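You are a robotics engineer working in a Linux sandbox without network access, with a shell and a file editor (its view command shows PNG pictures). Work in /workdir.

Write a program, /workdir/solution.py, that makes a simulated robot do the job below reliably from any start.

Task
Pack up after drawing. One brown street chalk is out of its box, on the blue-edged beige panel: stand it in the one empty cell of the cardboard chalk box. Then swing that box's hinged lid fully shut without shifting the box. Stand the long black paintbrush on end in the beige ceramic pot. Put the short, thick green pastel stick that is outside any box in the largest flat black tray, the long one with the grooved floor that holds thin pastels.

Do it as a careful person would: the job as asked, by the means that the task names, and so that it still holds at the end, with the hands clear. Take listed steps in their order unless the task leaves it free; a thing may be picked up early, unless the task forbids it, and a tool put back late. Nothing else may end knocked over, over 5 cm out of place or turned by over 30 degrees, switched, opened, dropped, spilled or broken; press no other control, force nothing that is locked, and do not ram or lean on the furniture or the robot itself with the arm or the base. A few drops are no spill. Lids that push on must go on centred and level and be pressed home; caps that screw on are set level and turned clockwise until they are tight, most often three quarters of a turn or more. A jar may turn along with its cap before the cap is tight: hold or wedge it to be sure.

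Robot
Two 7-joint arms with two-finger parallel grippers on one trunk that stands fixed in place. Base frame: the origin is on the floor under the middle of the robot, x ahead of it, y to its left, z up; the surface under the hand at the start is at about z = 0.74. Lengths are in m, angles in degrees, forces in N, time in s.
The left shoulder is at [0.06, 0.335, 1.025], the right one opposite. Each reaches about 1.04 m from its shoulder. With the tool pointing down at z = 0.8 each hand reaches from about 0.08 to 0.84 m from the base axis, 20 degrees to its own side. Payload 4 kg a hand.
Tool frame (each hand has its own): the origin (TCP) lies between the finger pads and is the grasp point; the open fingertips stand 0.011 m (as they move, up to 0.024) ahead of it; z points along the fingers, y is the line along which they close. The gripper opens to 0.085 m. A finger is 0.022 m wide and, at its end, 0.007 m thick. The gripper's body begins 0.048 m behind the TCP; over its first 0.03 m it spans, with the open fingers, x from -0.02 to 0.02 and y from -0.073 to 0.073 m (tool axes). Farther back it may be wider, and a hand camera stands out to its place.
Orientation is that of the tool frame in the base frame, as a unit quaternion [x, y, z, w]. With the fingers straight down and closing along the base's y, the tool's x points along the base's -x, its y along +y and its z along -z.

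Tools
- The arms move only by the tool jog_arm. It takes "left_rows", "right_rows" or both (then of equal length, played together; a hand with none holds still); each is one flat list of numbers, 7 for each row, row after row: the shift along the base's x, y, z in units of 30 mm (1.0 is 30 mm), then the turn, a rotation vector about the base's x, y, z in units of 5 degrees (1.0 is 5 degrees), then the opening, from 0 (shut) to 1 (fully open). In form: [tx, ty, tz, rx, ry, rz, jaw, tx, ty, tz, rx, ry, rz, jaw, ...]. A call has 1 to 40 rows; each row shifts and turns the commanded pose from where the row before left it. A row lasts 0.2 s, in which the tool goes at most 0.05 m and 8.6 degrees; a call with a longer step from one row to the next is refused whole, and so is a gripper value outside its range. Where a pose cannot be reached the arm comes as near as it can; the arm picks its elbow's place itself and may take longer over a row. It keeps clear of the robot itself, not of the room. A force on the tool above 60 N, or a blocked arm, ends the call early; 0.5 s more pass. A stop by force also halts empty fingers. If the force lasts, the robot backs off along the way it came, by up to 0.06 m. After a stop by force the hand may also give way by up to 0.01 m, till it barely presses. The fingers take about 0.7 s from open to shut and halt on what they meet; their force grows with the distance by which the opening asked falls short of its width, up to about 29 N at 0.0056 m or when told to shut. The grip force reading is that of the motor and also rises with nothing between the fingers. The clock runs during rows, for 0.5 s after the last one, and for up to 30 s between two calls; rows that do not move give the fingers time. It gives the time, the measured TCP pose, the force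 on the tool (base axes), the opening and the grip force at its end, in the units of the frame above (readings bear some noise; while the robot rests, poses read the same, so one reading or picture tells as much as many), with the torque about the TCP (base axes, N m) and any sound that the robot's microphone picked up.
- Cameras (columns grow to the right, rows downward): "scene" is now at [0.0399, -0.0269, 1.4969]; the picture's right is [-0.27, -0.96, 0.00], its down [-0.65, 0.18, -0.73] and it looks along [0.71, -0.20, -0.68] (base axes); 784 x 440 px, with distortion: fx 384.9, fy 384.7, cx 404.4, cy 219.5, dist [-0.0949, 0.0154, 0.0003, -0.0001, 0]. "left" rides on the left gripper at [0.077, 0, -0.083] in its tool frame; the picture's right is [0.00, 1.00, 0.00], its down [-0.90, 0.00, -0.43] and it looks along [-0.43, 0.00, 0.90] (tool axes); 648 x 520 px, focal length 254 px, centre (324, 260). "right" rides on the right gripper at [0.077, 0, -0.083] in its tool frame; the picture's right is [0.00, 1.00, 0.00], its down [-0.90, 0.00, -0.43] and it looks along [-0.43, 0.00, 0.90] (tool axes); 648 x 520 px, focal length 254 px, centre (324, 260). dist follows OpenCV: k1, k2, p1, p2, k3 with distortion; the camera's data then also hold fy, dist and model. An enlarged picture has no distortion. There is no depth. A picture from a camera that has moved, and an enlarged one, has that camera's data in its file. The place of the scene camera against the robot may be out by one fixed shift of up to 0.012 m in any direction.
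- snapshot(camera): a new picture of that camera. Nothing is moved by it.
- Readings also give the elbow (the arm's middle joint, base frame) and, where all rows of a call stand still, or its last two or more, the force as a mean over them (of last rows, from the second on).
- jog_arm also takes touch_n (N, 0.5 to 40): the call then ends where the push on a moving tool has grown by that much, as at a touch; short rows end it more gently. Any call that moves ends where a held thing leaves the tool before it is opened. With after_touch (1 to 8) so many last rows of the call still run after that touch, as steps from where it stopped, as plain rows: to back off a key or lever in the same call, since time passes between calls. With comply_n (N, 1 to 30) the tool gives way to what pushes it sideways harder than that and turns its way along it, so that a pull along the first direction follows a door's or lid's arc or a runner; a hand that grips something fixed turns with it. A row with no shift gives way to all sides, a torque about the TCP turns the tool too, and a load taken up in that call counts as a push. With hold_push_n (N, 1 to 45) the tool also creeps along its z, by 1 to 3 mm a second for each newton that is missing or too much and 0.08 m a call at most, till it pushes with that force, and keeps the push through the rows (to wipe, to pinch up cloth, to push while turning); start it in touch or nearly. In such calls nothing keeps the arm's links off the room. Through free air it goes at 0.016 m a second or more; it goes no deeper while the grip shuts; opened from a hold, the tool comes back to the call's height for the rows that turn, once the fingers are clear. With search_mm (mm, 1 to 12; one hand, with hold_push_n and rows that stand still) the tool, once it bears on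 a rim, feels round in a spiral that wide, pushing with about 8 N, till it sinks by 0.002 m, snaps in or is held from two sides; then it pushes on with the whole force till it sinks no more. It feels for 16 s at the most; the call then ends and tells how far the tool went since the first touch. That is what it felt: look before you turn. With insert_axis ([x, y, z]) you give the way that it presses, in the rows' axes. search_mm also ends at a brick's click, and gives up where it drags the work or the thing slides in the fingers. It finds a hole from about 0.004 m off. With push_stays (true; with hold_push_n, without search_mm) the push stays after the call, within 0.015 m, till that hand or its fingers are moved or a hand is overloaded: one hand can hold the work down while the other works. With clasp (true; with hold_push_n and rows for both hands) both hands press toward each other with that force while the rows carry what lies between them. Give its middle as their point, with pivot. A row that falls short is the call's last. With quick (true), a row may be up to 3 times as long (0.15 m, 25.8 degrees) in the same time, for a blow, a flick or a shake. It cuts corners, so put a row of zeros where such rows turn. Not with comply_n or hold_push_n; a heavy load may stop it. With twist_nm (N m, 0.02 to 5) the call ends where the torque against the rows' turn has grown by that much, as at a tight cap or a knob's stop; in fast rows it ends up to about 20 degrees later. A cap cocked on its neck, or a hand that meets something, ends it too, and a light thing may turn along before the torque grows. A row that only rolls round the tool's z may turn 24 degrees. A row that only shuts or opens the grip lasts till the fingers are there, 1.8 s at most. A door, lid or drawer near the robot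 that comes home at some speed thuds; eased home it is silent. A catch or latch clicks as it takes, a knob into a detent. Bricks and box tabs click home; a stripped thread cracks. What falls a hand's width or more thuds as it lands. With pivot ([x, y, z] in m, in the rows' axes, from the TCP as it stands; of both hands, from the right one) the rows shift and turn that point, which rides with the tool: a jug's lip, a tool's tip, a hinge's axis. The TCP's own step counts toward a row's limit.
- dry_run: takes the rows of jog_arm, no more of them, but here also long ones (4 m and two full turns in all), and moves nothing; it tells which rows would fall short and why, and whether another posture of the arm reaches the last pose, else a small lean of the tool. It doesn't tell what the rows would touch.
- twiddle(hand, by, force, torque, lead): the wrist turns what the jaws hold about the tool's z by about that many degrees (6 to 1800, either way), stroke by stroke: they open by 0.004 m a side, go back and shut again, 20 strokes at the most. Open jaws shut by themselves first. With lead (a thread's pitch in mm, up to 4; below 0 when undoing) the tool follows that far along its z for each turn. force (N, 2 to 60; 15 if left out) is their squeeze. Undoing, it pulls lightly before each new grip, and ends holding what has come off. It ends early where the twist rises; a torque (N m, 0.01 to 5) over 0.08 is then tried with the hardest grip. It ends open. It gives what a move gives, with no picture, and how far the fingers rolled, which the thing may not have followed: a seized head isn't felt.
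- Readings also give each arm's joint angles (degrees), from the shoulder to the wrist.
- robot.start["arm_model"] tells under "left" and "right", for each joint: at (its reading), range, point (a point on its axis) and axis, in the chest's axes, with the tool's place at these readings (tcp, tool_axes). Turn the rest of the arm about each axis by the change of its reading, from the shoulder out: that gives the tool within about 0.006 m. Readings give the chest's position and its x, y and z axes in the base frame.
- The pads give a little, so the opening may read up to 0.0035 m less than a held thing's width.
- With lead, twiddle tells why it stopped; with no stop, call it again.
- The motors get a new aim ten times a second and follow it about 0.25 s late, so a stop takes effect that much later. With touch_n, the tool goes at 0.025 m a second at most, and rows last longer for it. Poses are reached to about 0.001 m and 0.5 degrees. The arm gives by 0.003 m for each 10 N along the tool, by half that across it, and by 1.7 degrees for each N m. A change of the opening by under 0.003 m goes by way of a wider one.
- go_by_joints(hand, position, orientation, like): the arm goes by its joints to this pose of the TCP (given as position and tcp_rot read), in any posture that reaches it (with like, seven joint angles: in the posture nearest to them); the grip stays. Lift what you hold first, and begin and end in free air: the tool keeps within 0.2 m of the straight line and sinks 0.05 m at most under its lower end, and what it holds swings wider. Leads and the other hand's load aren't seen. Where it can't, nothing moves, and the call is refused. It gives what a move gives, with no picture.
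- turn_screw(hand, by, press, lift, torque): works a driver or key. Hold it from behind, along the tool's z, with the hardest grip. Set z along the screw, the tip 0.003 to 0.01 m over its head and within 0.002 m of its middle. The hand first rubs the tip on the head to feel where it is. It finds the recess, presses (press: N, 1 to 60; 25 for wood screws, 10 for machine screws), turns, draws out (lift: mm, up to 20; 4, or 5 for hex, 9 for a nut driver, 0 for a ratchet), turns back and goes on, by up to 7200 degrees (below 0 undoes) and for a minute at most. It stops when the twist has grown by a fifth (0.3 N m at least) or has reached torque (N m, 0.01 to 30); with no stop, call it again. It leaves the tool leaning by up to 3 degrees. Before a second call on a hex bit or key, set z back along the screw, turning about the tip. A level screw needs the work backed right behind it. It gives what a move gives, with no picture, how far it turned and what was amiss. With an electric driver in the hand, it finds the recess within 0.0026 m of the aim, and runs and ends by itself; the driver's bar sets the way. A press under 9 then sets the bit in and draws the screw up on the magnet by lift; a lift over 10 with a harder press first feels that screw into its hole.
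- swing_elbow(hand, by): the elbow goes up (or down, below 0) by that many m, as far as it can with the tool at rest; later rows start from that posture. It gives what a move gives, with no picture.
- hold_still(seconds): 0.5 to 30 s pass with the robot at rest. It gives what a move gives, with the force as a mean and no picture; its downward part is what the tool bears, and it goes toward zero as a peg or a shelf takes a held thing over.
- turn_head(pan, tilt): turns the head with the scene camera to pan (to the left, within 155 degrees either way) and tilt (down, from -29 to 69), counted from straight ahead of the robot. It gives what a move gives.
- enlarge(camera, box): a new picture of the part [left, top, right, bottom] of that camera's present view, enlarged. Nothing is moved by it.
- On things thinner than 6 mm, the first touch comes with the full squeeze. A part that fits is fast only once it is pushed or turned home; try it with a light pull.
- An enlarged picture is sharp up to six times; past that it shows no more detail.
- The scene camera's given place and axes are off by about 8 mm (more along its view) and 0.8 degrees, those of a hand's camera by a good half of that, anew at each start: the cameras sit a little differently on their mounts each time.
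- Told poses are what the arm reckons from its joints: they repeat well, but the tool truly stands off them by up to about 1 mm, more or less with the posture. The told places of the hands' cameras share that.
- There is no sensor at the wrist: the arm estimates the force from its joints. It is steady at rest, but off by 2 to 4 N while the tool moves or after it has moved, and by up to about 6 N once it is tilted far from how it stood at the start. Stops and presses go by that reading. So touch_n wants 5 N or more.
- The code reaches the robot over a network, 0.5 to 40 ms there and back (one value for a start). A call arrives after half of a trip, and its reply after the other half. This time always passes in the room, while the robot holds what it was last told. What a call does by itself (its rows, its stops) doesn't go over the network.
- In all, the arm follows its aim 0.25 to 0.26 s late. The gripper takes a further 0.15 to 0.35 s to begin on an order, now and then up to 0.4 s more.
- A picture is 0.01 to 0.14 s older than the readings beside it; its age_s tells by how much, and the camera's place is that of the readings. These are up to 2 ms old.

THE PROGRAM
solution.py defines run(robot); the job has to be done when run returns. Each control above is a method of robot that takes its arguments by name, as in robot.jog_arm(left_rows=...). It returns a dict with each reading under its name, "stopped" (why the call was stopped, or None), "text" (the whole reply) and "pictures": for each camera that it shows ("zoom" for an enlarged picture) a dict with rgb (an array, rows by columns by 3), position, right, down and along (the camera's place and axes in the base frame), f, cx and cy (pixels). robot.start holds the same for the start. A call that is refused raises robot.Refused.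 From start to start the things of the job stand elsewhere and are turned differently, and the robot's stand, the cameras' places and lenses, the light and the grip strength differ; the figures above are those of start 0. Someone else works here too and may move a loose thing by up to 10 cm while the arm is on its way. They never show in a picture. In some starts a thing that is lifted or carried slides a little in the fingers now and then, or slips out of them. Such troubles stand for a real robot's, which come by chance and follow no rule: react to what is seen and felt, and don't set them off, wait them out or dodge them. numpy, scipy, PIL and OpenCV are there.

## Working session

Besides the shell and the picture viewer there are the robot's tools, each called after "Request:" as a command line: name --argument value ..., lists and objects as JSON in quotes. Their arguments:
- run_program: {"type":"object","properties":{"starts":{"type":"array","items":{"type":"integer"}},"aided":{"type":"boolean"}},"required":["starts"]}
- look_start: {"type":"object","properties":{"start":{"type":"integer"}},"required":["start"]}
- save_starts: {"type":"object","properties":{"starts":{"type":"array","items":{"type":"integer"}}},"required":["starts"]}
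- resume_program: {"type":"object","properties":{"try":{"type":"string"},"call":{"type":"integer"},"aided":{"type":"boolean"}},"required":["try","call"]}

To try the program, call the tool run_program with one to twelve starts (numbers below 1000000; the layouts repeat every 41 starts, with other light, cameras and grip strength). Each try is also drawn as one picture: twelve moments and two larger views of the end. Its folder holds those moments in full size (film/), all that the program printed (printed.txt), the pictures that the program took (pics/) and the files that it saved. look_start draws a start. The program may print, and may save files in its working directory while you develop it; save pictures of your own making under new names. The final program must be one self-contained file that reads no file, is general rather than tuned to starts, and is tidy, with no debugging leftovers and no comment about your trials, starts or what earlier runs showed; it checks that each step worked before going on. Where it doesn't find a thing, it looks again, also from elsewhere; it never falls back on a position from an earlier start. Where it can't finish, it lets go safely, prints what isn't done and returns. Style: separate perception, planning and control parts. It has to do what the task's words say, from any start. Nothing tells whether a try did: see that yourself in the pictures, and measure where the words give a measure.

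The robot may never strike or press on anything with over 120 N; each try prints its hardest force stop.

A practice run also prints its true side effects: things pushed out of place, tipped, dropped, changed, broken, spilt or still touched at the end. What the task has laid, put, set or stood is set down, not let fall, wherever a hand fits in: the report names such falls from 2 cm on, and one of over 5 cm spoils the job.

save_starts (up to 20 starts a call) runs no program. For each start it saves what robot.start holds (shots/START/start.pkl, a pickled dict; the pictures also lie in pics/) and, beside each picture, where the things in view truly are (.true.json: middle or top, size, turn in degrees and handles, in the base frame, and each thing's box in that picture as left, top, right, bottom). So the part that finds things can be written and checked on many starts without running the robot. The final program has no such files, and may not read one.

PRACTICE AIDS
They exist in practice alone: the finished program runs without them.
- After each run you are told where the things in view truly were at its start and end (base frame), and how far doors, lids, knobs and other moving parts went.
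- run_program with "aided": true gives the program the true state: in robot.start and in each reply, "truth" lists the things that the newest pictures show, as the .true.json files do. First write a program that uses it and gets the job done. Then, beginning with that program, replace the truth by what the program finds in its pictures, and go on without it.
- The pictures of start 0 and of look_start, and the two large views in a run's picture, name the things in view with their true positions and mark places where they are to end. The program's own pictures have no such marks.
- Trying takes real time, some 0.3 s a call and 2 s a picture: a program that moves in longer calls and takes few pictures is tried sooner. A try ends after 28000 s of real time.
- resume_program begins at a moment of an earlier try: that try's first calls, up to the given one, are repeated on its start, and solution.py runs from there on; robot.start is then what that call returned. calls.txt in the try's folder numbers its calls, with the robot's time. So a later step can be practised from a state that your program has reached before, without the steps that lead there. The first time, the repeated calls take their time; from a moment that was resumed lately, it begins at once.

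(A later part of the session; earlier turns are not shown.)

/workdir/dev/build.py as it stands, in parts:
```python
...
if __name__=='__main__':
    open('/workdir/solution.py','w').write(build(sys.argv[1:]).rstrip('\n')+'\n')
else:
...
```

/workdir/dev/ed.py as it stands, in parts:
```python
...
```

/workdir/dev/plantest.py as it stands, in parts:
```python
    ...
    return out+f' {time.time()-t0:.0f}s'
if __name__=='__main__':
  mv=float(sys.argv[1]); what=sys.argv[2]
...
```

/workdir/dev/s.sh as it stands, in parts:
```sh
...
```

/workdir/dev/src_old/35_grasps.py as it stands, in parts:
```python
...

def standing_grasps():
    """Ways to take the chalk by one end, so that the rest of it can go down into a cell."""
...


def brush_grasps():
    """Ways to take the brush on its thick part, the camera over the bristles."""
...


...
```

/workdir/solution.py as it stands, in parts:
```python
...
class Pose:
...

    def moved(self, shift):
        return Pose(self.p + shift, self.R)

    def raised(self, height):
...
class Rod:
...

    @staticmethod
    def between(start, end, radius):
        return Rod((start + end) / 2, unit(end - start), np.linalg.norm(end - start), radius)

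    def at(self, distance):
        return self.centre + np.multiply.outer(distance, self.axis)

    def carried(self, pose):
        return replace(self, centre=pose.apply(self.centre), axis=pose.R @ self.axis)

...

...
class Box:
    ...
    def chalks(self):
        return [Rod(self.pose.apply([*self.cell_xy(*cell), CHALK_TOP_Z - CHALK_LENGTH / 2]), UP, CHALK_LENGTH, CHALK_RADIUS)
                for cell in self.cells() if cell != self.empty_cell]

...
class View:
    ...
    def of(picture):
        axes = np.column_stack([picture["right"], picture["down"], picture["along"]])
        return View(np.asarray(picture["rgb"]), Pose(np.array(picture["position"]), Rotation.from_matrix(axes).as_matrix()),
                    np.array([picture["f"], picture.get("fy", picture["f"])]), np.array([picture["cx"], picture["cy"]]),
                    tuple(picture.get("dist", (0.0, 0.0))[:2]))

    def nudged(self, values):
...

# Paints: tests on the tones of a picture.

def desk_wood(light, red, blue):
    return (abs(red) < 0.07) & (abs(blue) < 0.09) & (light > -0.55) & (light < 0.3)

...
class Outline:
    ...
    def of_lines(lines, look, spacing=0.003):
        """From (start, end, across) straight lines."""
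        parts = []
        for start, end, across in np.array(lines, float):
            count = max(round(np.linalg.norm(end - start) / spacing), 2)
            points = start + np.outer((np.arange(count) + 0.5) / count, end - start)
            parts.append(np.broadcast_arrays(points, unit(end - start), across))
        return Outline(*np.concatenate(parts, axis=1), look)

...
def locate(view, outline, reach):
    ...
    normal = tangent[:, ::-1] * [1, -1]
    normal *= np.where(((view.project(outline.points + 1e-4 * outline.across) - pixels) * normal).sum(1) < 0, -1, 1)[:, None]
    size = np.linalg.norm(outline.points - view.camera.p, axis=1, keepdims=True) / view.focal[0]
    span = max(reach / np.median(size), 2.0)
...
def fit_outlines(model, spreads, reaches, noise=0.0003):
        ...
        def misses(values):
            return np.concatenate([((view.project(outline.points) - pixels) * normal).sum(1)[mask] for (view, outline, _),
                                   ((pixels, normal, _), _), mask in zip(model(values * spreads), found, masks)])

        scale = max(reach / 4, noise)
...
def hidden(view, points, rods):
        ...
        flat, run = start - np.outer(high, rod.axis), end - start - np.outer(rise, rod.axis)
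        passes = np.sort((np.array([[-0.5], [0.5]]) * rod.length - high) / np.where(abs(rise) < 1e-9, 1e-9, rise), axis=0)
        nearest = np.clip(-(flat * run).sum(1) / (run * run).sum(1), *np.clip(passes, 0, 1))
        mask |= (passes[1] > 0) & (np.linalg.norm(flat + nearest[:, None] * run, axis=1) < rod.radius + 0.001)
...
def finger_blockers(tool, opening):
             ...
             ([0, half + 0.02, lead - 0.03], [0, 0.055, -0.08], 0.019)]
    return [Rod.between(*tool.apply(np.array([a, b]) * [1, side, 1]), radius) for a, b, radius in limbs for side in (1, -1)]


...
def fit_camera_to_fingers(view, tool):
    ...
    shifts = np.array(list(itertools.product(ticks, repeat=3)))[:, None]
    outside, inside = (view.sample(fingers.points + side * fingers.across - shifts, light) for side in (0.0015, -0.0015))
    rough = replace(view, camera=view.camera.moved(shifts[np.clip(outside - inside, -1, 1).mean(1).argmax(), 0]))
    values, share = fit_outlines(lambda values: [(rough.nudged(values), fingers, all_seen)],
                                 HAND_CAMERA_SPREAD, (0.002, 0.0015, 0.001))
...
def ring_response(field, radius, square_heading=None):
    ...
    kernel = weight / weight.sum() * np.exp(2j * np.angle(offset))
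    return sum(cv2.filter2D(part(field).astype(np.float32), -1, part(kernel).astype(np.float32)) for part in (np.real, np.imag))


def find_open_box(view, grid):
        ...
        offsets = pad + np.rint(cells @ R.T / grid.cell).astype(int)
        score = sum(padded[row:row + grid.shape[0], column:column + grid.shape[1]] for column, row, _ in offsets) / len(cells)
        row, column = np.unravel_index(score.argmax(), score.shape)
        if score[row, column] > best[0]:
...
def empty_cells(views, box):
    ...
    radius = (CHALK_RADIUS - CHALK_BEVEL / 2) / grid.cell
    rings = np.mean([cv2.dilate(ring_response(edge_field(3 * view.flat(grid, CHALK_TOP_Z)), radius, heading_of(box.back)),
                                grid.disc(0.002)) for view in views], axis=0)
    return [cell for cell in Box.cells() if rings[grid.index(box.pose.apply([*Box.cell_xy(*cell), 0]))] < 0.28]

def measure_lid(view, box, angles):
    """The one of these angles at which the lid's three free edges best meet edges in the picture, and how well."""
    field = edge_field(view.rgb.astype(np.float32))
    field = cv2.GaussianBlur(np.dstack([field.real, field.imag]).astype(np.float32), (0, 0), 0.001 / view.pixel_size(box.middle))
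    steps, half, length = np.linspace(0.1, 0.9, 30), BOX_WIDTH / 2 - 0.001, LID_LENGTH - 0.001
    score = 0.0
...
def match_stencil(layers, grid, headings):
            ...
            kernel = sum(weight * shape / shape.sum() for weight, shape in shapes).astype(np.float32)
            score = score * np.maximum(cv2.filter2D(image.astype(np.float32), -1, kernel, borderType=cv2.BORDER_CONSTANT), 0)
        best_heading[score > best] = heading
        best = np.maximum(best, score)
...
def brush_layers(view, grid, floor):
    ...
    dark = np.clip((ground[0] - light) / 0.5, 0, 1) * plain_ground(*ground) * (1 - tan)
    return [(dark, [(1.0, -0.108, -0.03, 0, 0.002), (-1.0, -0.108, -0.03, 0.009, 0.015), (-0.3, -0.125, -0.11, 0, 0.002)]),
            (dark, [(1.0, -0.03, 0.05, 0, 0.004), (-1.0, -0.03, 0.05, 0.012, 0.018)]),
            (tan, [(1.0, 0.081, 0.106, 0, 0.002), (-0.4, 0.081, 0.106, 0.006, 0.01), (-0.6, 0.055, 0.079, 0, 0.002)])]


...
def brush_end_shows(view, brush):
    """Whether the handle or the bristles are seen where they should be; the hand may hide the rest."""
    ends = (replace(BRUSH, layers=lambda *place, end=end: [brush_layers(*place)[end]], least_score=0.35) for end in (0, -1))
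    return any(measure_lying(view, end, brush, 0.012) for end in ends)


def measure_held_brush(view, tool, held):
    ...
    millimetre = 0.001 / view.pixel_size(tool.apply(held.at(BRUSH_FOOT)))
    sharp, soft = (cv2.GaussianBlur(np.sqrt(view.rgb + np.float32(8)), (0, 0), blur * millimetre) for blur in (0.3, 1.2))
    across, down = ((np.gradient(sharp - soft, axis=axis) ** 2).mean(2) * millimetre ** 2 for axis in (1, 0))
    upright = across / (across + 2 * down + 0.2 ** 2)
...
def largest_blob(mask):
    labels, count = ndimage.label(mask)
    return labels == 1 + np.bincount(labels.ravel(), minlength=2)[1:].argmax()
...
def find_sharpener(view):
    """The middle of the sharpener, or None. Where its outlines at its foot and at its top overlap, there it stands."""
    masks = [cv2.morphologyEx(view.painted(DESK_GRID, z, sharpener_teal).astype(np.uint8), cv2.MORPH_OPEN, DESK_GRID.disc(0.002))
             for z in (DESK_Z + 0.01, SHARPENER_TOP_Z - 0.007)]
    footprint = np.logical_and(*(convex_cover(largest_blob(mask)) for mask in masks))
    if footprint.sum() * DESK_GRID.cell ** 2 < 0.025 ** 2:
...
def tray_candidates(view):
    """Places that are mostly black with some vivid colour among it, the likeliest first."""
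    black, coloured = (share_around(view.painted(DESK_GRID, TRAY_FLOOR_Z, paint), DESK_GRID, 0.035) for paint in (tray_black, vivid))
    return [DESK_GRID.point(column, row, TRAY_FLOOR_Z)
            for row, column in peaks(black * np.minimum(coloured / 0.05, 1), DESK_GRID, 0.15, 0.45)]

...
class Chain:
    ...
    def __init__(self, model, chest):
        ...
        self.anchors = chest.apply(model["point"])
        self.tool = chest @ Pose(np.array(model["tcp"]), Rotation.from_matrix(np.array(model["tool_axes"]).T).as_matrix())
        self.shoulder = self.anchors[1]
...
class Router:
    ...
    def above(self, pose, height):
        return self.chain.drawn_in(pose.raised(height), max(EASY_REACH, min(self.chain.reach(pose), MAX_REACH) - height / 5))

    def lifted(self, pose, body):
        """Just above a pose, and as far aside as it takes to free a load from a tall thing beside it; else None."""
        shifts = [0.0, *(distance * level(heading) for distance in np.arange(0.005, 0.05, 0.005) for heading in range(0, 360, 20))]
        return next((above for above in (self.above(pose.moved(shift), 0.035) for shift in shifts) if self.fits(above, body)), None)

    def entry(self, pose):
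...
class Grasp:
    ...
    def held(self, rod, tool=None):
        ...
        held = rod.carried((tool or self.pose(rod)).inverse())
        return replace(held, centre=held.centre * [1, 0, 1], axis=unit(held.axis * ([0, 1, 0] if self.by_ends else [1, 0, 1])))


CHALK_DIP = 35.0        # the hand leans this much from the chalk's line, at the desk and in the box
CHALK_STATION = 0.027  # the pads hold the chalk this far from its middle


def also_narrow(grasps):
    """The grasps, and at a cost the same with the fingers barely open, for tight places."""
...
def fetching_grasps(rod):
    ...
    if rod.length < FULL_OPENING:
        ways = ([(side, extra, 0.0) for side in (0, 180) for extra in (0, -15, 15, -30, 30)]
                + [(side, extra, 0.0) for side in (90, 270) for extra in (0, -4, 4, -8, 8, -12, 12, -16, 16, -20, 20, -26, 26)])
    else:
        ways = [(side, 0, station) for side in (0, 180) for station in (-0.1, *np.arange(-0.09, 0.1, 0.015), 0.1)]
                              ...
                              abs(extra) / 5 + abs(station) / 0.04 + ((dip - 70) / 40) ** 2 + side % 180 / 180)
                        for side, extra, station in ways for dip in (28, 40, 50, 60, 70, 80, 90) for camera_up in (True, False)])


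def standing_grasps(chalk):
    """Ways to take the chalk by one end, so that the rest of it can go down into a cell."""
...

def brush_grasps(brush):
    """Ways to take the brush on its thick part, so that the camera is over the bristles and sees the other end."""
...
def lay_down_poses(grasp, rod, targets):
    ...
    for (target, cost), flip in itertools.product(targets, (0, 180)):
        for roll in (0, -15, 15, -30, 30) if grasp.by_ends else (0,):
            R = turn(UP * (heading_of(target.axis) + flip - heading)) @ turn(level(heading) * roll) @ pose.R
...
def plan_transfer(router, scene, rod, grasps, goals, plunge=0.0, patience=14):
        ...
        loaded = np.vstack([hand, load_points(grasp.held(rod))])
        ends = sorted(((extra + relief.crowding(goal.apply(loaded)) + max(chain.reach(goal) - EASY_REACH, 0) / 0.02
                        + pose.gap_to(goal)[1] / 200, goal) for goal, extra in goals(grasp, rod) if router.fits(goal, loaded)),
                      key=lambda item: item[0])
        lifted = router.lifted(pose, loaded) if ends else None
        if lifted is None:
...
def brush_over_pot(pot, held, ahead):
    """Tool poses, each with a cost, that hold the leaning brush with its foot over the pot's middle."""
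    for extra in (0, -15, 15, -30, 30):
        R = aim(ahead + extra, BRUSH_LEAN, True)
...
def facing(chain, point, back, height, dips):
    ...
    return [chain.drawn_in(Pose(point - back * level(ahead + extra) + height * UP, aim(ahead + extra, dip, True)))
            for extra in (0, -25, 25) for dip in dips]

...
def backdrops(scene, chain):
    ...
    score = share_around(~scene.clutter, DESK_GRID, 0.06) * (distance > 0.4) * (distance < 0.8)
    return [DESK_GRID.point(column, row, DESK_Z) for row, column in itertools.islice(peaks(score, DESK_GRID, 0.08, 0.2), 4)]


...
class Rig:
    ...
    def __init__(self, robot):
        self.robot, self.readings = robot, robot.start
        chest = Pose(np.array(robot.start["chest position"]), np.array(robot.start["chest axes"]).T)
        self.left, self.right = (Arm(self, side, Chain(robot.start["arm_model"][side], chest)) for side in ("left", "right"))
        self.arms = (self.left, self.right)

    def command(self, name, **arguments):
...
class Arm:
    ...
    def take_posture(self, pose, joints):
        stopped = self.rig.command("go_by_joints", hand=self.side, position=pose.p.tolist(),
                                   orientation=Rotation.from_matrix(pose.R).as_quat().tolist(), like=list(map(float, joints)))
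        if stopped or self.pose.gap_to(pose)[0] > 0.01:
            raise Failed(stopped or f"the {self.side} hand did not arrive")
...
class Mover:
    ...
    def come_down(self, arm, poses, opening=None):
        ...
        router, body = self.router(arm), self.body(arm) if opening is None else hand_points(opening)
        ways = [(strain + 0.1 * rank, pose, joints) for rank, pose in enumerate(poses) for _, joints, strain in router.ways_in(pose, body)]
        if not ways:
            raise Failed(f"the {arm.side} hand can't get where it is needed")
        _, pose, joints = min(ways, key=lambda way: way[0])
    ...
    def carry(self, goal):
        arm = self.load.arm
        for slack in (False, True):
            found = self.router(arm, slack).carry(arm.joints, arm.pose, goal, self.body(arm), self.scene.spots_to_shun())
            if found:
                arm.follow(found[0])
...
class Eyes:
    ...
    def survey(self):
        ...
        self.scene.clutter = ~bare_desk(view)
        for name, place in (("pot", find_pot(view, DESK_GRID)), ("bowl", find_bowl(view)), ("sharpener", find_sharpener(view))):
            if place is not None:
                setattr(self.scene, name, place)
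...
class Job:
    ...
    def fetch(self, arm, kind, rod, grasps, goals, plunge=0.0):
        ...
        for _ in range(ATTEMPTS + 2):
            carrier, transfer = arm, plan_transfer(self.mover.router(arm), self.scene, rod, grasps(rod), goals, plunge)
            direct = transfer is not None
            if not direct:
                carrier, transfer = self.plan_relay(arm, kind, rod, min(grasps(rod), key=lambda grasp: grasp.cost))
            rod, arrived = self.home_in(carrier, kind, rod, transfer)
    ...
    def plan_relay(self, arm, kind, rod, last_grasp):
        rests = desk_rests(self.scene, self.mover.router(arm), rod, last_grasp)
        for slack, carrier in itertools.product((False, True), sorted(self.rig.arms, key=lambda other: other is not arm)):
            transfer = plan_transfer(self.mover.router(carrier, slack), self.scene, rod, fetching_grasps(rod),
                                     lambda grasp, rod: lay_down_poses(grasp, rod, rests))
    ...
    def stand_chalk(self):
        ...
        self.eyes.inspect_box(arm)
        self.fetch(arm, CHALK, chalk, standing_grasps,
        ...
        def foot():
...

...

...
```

```bash
cd /workdir/dev; cp -r src src_before_tidy; python3 - <<'E'
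from ed import sub
sub('10','''        return [Rod(self.pose.apply([*self.cell_xy(*cell), CHALK_TOP_Z - CHALK_LENGTH / 2]), UP, CHALK_LENGTH, CHALK_RADIUS)
''','''        z = CHALK_TOP_Z - CHALK_LENGTH / 2
        return [Rod(self.pose.apply([*self.cell_xy(*cell), z]), UP, CHALK_LENGTH, CHALK_RADIUS)
''')
sub('10','''    def moved(self, shift):
        return Pose(self.p + shift, self.R)
''','''    @staticmethod
    def of(position, axes):
        """From a place and three axes that are square to each other but for rounding."""
        return Pose(np.array(position, float), Rotation.from_matrix(np.transpose(axes)).as_matrix())

    def moved(self, shift):
        return Pose(self.p + shift, self.R)
''')
sub('20','''        axes = np.column_stack([picture["right"], picture["down"], picture["along"]])
        return View(np.asarray(picture["rgb"]), Pose(np.array(picture["position"]), Rotation.from_matrix(axes).as_matrix()),
                    np.array([picture["f"], picture.get("fy", picture["f"])]), np.array([picture["cx"], picture["cy"]]),
                    tuple(picture.get("dist", (0.0, 0.0))[:2]))
''','''        camera = Pose.of(picture["position"], [picture["right"], picture["down"], picture["along"]])
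        return View(np.asarray(picture["rgb"]), camera, np.array([picture["f"], picture.get("fy", picture["f"])]),
                    np.array([picture["cx"], picture["cy"]]), tuple(picture.get("dist", (0.0, 0.0))[:2]))
''')
sub('21','''    normal *= np.where(((view.project(outline.points + 1e-4 * outline.across) - pixels) * normal).sum(1) < 0, -1, 1)[:, None]
''','''    across = view.project(outline.points + 1e-4 * outline.across) - pixels
    normal *= np.where((across * normal).sum(1) < 0, -1, 1)[:, None]
''')
sub('21','''            return np.concatenate([((view.project(outline.points) - pixels) * normal).sum(1)[mask] for (view, outline, _),
                                   ((pixels, normal, _), _), mask in zip(model(values * spreads), found, masks)])
''','''            parts = zip(model(values * spreads), found, masks)
            return np.concatenate([((view.project(outline.points) - pixels) * normal).sum(1)[mask]
                                   for (view, outline, _), ((pixels, normal, _), _), mask in parts])
''')
sub('21','''        passes = np.sort((np.array([[-0.5], [0.5]]) * rod.length - high) / np.where(abs(rise) < 1e-9, 1e-9, rise), axis=0)
''','''        ends = np.array([[-0.5], [0.5]]) * rod.length
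        passes = np.sort((ends - high) / np.where(abs(rise) < 1e-9, 1e-9, rise), axis=0)
''')
sub('21','''    parts = []
    for sign in (-1, 1):
        outward = np.cos(graze) * front + sign * np.sin(graze) * side
        parts.append(np.broadcast_arrays(rod.at(np.linspace(-0.45, 0.45, 36) * rod.length) + rod.radius * outward, rod.axis, outward))
''','''    spine, parts = rod.at(np.linspace(-0.45, 0.45, 36) * rod.length), []
    for sign in (-1, 1):
        outward = np.cos(graze) * front + sign * np.sin(graze) * side
        parts.append(np.broadcast_arrays(spine + rod.radius * outward, rod.axis, outward))
''')
sub('21','''    return [Rod.between(*tool.apply(np.array([a, b]) * [1, side, 1]), radius) for a, b, radius in limbs for side in (1, -1)]
''','''    return [Rod.between(*tool.apply(np.array([start, end]) * [1, side, 1]), radius)
            for start, end, radius in limbs for side in (1, -1)]
''')
sub('21','''    outside, inside = (view.sample(fingers.points + side * fingers.across - shifts, light) for side in (0.0015, -0.0015))
''','''    outside, inside = (view.sample(fingers.points + side * fingers.across - shifts, light)
                       for side in (0.0015, -0.0015))
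''')
sub('22','''    return sum(cv2.filter2D(part(field).astype(np.float32), -1, part(kernel).astype(np.float32)) for part in (np.real, np.imag))
''','''    return sum(cv2.filter2D(np.float32(part(field)), -1, np.float32(part(kernel))) for part in (np.real, np.imag))
''')
sub('22','''        score = sum(padded[row:row + grid.shape[0], column:column + grid.shape[1]] for column, row, _ in offsets) / len(cells)
''','''        score = sum(padded[row:, column:][:grid.shape[0], :grid.shape[1]] for column, row, _ in offsets) / len(cells)
''')
sub('22','''    rings = np.mean([cv2.dilate(ring_response(edge_field(3 * view.flat(grid, CHALK_TOP_Z)), radius, heading_of(box.back)),
                                grid.disc(0.002)) for view in views], axis=0)
''','''    fields = (edge_field(3 * view.flat(grid, CHALK_TOP_Z)) for view in views)
    rings = np.mean([cv2.dilate(ring_response(field, radius, heading_of(box.back)), grid.disc(0.002))
                     for field in fields], axis=0)
''')
sub('22','''    field = edge_field(view.rgb.astype(np.float32))
    field = cv2.GaussianBlur(np.dstack([field.real, field.imag]).astype(np.float32), (0, 0), 0.001 / view.pixel_size(box.middle))
''','''    field, blur = edge_field(view.rgb.astype(np.float32)), 0.001 / view.pixel_size(box.middle)
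    field = cv2.GaussianBlur(np.dstack([field.real, field.imag]).astype(np.float32), (0, 0), blur)
''')
sub('23','''            score = score * np.maximum(cv2.filter2D(image.astype(np.float32), -1, kernel, borderType=cv2.BORDER_CONSTANT), 0)
''','''            response = cv2.filter2D(image.astype(np.float32), -1, kernel, borderType=cv2.BORDER_CONSTANT)
            score = score * np.maximum(response, 0)
''')
sub('23','''    return [(dark, [(1.0, -0.108, -0.03, 0, 0.002), (-1.0, -0.108, -0.03, 0.009, 0.015), (-0.3, -0.125, -0.11, 0, 0.002)]),
            (dark, [(1.0, -0.03, 0.05, 0, 0.004), (-1.0, -0.03, 0.05, 0.012, 0.018)]),
            (tan, [(1.0, 0.081, 0.106, 0, 0.002), (-0.4, 0.081, 0.106, 0.006, 0.01), (-0.6, 0.055, 0.079, 0, 0.002)])]
''','''    thin_end = [(1.0, -0.108, -0.03, 0, 0.002), (-1.0, -0.108, -0.03, 0.009, 0.015), (-0.3, -0.125, -0.11, 0, 0.002)]
    thick_part = [(1.0, -0.03, 0.05, 0, 0.004), (-1.0, -0.03, 0.05, 0.012, 0.018)]
    bristles = [(1.0, 0.081, 0.106, 0, 0.002), (-0.4, 0.081, 0.106, 0.006, 0.01), (-0.6, 0.055, 0.079, 0, 0.002)]
    return [(dark, thin_end), (dark, thick_part), (tan, bristles)]
''')
sub('23','''    ends = (replace(BRUSH, layers=lambda *place, end=end: [brush_layers(*place)[end]], least_score=0.35) for end in (0, -1))
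''','''    ends = (replace(BRUSH, layers=lambda *place, end=end: [brush_layers(*place)[end]], least_score=0.35)
            for end in (0, -1))
''')
sub('23','''    sharp, soft = (cv2.GaussianBlur(np.sqrt(view.rgb + np.float32(8)), (0, 0), blur * millimetre) for blur in (0.3, 1.2))
''','''    image = np.sqrt(view.rgb + np.float32(8))
    sharp, soft = (cv2.GaussianBlur(image, (0, 0), blur * millimetre) for blur in (0.3, 1.2))
''')
sub('24','''    masks = [cv2.morphologyEx(view.painted(DESK_GRID, z, sharpener_teal).astype(np.uint8), cv2.MORPH_OPEN, DESK_GRID.disc(0.002))
             for z in (DESK_Z + 0.01, SHARPENER_TOP_Z - 0.007)]
''','''    outlines = (view.painted(DESK_GRID, z, sharpener_teal) for z in (DESK_Z + 0.01, SHARPENER_TOP_Z - 0.007))
    masks = [cv2.morphologyEx(mask.astype(np.uint8), cv2.MORPH_OPEN, DESK_GRID.disc(0.002)) for mask in outlines]
''')
sub('24','''    black, coloured = (share_around(view.painted(DESK_GRID, TRAY_FLOOR_Z, paint), DESK_GRID, 0.035) for paint in (tray_black, vivid))
''','''    black, coloured = (share_around(view.painted(DESK_GRID, TRAY_FLOOR_Z, paint), DESK_GRID, 0.035)
                       for paint in (tray_black, vivid))
''')
sub('24','labels, count = ndimage.label(mask)','labels, _ = ndimage.label(mask)')
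sub('30','''Pose(np.array(model["tcp"]), Rotation.from_matrix(np.array(model["tool_axes"]).T).as_matrix())''','''Pose.of(model["tcp"], model["tool_axes"])''')
sub('30','''        return self.chain.drawn_in(pose.raised(height), max(EASY_REACH, min(self.chain.reach(pose), MAX_REACH) - height / 5))
''','''        reach = min(self.chain.reach(pose), MAX_REACH) - height / 5
        return self.chain.drawn_in(pose.raised(height), max(EASY_REACH, reach))
''')
sub('30','''        shifts = [0.0, *(distance * level(heading) for distance in np.arange(0.005, 0.05, 0.005) for heading in range(0, 360, 20))]
        return next((above for above in (self.above(pose.moved(shift), 0.035) for shift in shifts) if self.fits(above, body)), None)
''','''        shifts = [way * level(heading) for way in np.arange(0.005, 0.05, 0.005) for heading in range(0, 360, 20)]
        poses = (self.above(pose.moved(shift), 0.035) for shift in (0.0, *shifts))
        return next((above for above in poses if self.fits(above, body)), None)
''')
sub('35','''        return replace(held, centre=held.centre * [1, 0, 1], axis=unit(held.axis * ([0, 1, 0] if self.by_ends else [1, 0, 1])))
''','''        axis = unit(held.axis * ([0, 1, 0] if self.by_ends else [1, 0, 1]))
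        return replace(held, centre=held.centre * [1, 0, 1], axis=axis)
''')
sub('35','''        ways = ([(side, extra, 0.0) for side in (0, 180) for extra in (0, -15, 15, -30, 30)]
                + [(side, extra, 0.0) for side in (90, 270) for extra in (0, -4, 4, -8, 8, -12, 12, -16, 16, -20, 20, -26, 26)])
''','''        ways = ([(side, extra, 0.0) for side in (0, 180) for extra in either_way(15, 30)]
                + [(side, extra, 0.0) for side in (90, 270) for extra in either_way(4, 8, 12, 16, 20, 26)])
''')
sub('35','''def also_narrow(grasps):''','''def either_way(*angles):
    return [0, *(sign * angle for angle in angles for sign in (-1, 1))]


def also_narrow(grasps):''')
sub('35','''                        for side, extra, station in ways for dip in (28, 40, 50, 60, 70, 80, 90) for camera_up in (True, False)])
''','''                        for side, extra, station in ways
                        for dip in (28, 40, 50, 60, 70, 80, 90) for camera_up in (True, False)])
''')
sub('35','for roll in (0, -15, 15, -30, 30) if','for roll in either_way(15, 30) if')
sub('35','    for extra in (0, -15, 15, -30, 30):','    for extra in either_way(15, 30):')
sub('35','for extra in (0, -25, 25) for dip','for extra in either_way(25) for dip')
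sub('35','''        ends = sorted(((extra + relief.crowding(goal.apply(loaded)) + max(chain.reach(goal) - EASY_REACH, 0) / 0.02
                        + pose.gap_to(goal)[1] / 200, goal) for goal, extra in goals(grasp, rod) if router.fits(goal, loaded)),
                      key=lambda item: item[0])
''','''        ends = sorted(((extra + relief.crowding(goal.apply(loaded)) + max(chain.reach(goal) - EASY_REACH, 0) / 0.02
                        + pose.gap_to(goal)[1] / 200, goal)
                       for goal, extra in goals(grasp, rod) if router.fits(goal, loaded)), key=lambda item: item[0])
''')
sub('35','''    return [DESK_GRID.point(column, row, DESK_Z) for row, column in itertools.islice(peaks(score, DESK_GRID, 0.08, 0.2), 4)]
''','''    return [DESK_GRID.point(column, row, DESK_Z) for row, column in peaks(score, DESK_GRID, 0.08, 0.2)][:4]
''')
sub('35','''def standing_grasps(chalk):''','''def standing_grasps():''')
sub('35','''def brush_grasps(brush):''','''def brush_grasps():''')
sub('35','''CHALK_STATION = 0.027  #''','''CHALK_STATION = 0.027   #''')
sub('50','rod, grasps(rod), goals, plunge)','rod, grasps, goals, plunge)')
sub('50','min(grasps(rod), key','min(grasps, key')
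sub('50','chalk, standing_grasps,','chalk, standing_grasps(),')
sub('50','brush, brush_grasps,','brush, brush_grasps(),')
sub('50','''        scene.tray_spot = self.search("empty part of the grooved tray", lambda camera: seek_tray_spot(camera, shoulders))
        rests = tray_rests(scene.tray_spot)
        self.mover.set_down(self.fetch(self.nearest_arm(scene.tray_spot.middle), STICK, stick, fetching_grasps,
                                       lambda grasp, rod: lay_down_poses(grasp, rod, rests)))
''','''        scene.tray_spot = self.search("tray's empty part", lambda camera: seek_tray_spot(camera, shoulders))
        arm, rests = self.nearest_arm(scene.tray_spot.middle), tray_rests(scene.tray_spot)
        self.mover.set_down(self.fetch(arm, STICK, stick, fetching_grasps(stick),
                                       lambda grasp, rod: lay_down_poses(grasp, rod, rests)))
''')
sub('50','''        for slack, carrier in itertools.product((False, True), sorted(self.rig.arms, key=lambda other: other is not arm)):
''','''        carriers = sorted(self.rig.arms, key=lambda other: other is not arm)
        for slack, carrier in itertools.product((False, True), carriers):
''')
sub('50','''            return box.pose.inverse().apply(held.carried(arm.pose).at(held.length / 2)) - [*box.cell_xy(*box.empty_cell), 0]
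''','''            return (box.pose.inverse() @ arm.pose).apply(held.at(held.length / 2)) - [*box.cell_xy(*box.empty_cell), 0]
''')
sub('40','''        chest = Pose(np.array(robot.start["chest position"]), np.array(robot.start["chest axes"]).T)
        self.left, self.right = (Arm(self, side, Chain(robot.start["arm_model"][side], chest)) for side in ("left", "right"))
        self.arms = (self.left, self.right)
''','''        chest = Pose.of(robot.start["chest position"], robot.start["chest axes"])
        self.arms = [Arm(self, side, Chain(robot.start["arm_model"][side], chest)) for side in ("left", "right")]
''')
sub('40','''        stopped = self.rig.command("go_by_joints", hand=self.side, position=pose.p.tolist(),
                                   orientation=Rotation.from_matrix(pose.R).as_quat().tolist(), like=list(map(float, joints)))
''','''        stopped = self.rig.command("go_by_joints", hand=self.side, position=pose.p.tolist(),
                                   orientation=Rotation.from_matrix(pose.R).as_quat().tolist(), like=joints.tolist())
''')
sub('40','''        ways = [(strain + 0.1 * rank, pose, joints) for rank, pose in enumerate(poses) for _, joints, strain in router.ways_in(pose, body)]
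''','''        ways = [(strain + 0.1 * rank, pose, joints)
                for rank, pose in enumerate(poses) for _, joints, strain in router.ways_in(pose, body)]
''')
sub('40','''        arm = self.load.arm
        for slack in (False, True):
            found = self.router(arm, slack).carry(arm.joints, arm.pose, goal, self.body(arm), self.scene.spots_to_shun())
''','''        arm, shun = self.load.arm, self.scene.spots_to_shun()
        for slack in (False, True):
            found = self.router(arm, slack).carry(arm.joints, arm.pose, goal, self.body(arm), shun)
''')
sub('45','''        for name, place in (("pot", find_pot(view, DESK_GRID)), ("bowl", find_bowl(view)), ("sharpener", find_sharpener(view))):
''','''        places = {"pot": find_pot(view, DESK_GRID), "bowl": find_bowl(view), "sharpener": find_sharpener(view)}
        for name, place in places.items():
''')
E
grep -n "rig\.left\|rig\.right" src/*.py; python3 build.py; awk 'length>120{print FILENAME":"FNR":"$0}' src/*.py; grep -n -B3 -A3 "^# =====" ../solution.py | grep -v "=====" | head -0; python3 - <<'E'
import re
s=open('/workdir/solution.py').read()
# blank lines before top-level blocks
L=s.split('\n')
for i,l in enumerate(L):
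    if (l.startswith(('def ','class ','@')) and not L[i-1].startswith('@')) or (l.startswith('# ====') and not L[i-1].startswith('#')):
        n=0
        while L[i-1-n]=='': n+=1
        if n!=2: print(i+1,n,repr(L[i-1-n][:30]),l[:40])
E
```

```text
15 1 'from scipy.spatial.transform i' # ======================================
52 1 '# ============================' def unit(vector):
257 1 '        return cv2.getStructur' # ======================================
334 1 '# Paints: tests on the tones o' def desk_wood(light, red, blue):
375 1 '# ============================' @dataclass
551 1 '# ============================' def edge_field(image):
668 1 '# ============================' def peaks(score, grid, spacing, least):
1096 1 '# ============================' def block(xs, ys, zs, spacing=0.014):
1254 1 '# ============================' @dataclass
1456 1 '# ============================' def parking_pose(chain):
1486 1 '    return [np.array([x, 0.2 *' # ======================================
1749 1 '# ============================' def seek_box(camera):
```

```bash
cd /workdir/dev; cat > build.py <<'E'
import glob,sys,re
def build(extra=()):
    s=''.join(open(f).read() for f in sorted(glob.glob('/workdir/dev/src/*.py')))
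    s=re.sub(r'\n+(# =+\n# [^\n]*\n# =+\n)',r'\n\n\n\1',s)
    s=re.sub(r'(# =+\n)\n+(?=def |class |@)',r'\1\n\n',s)
    s=s.replace('tones of a picture.\n\ndef','tones of a picture.\n\n\ndef')
    return s+''.join(open(f).read() for f in extra)
if __name__=='__main__':
    open('/workdir/solution.py','w').write(build(sys.argv[1:]).rstrip('\n')+'\n')
else:
    exec(compile(build(),'sol','exec'),globals())
E
sed -i 's/standing_grasps,/lambda r:standing_grasps(),/; s/brush_grasps,/lambda r:brush_grasps(),/' plantest.py movetest.py; python3 plantest.py 0 cbs 3; python3 build.py spy.py; python3 -c "import ast;ast.parse(open('/workdir/solution.py').read())"
```

```text
3 chalk[1.   0.18] relay(102,28,1,0.000,0.026) h-47 d28 r0.668  [0.88 0.3 ] then (180,35.0,1,0.027,0.026) h-45 d55 r0.512  6s | brush (180,76,0,0.017,0.026) h13 d22 r0.648  1s | stick (0,70,1,0.000,0.026) h0 d70 r0.700  2s
```

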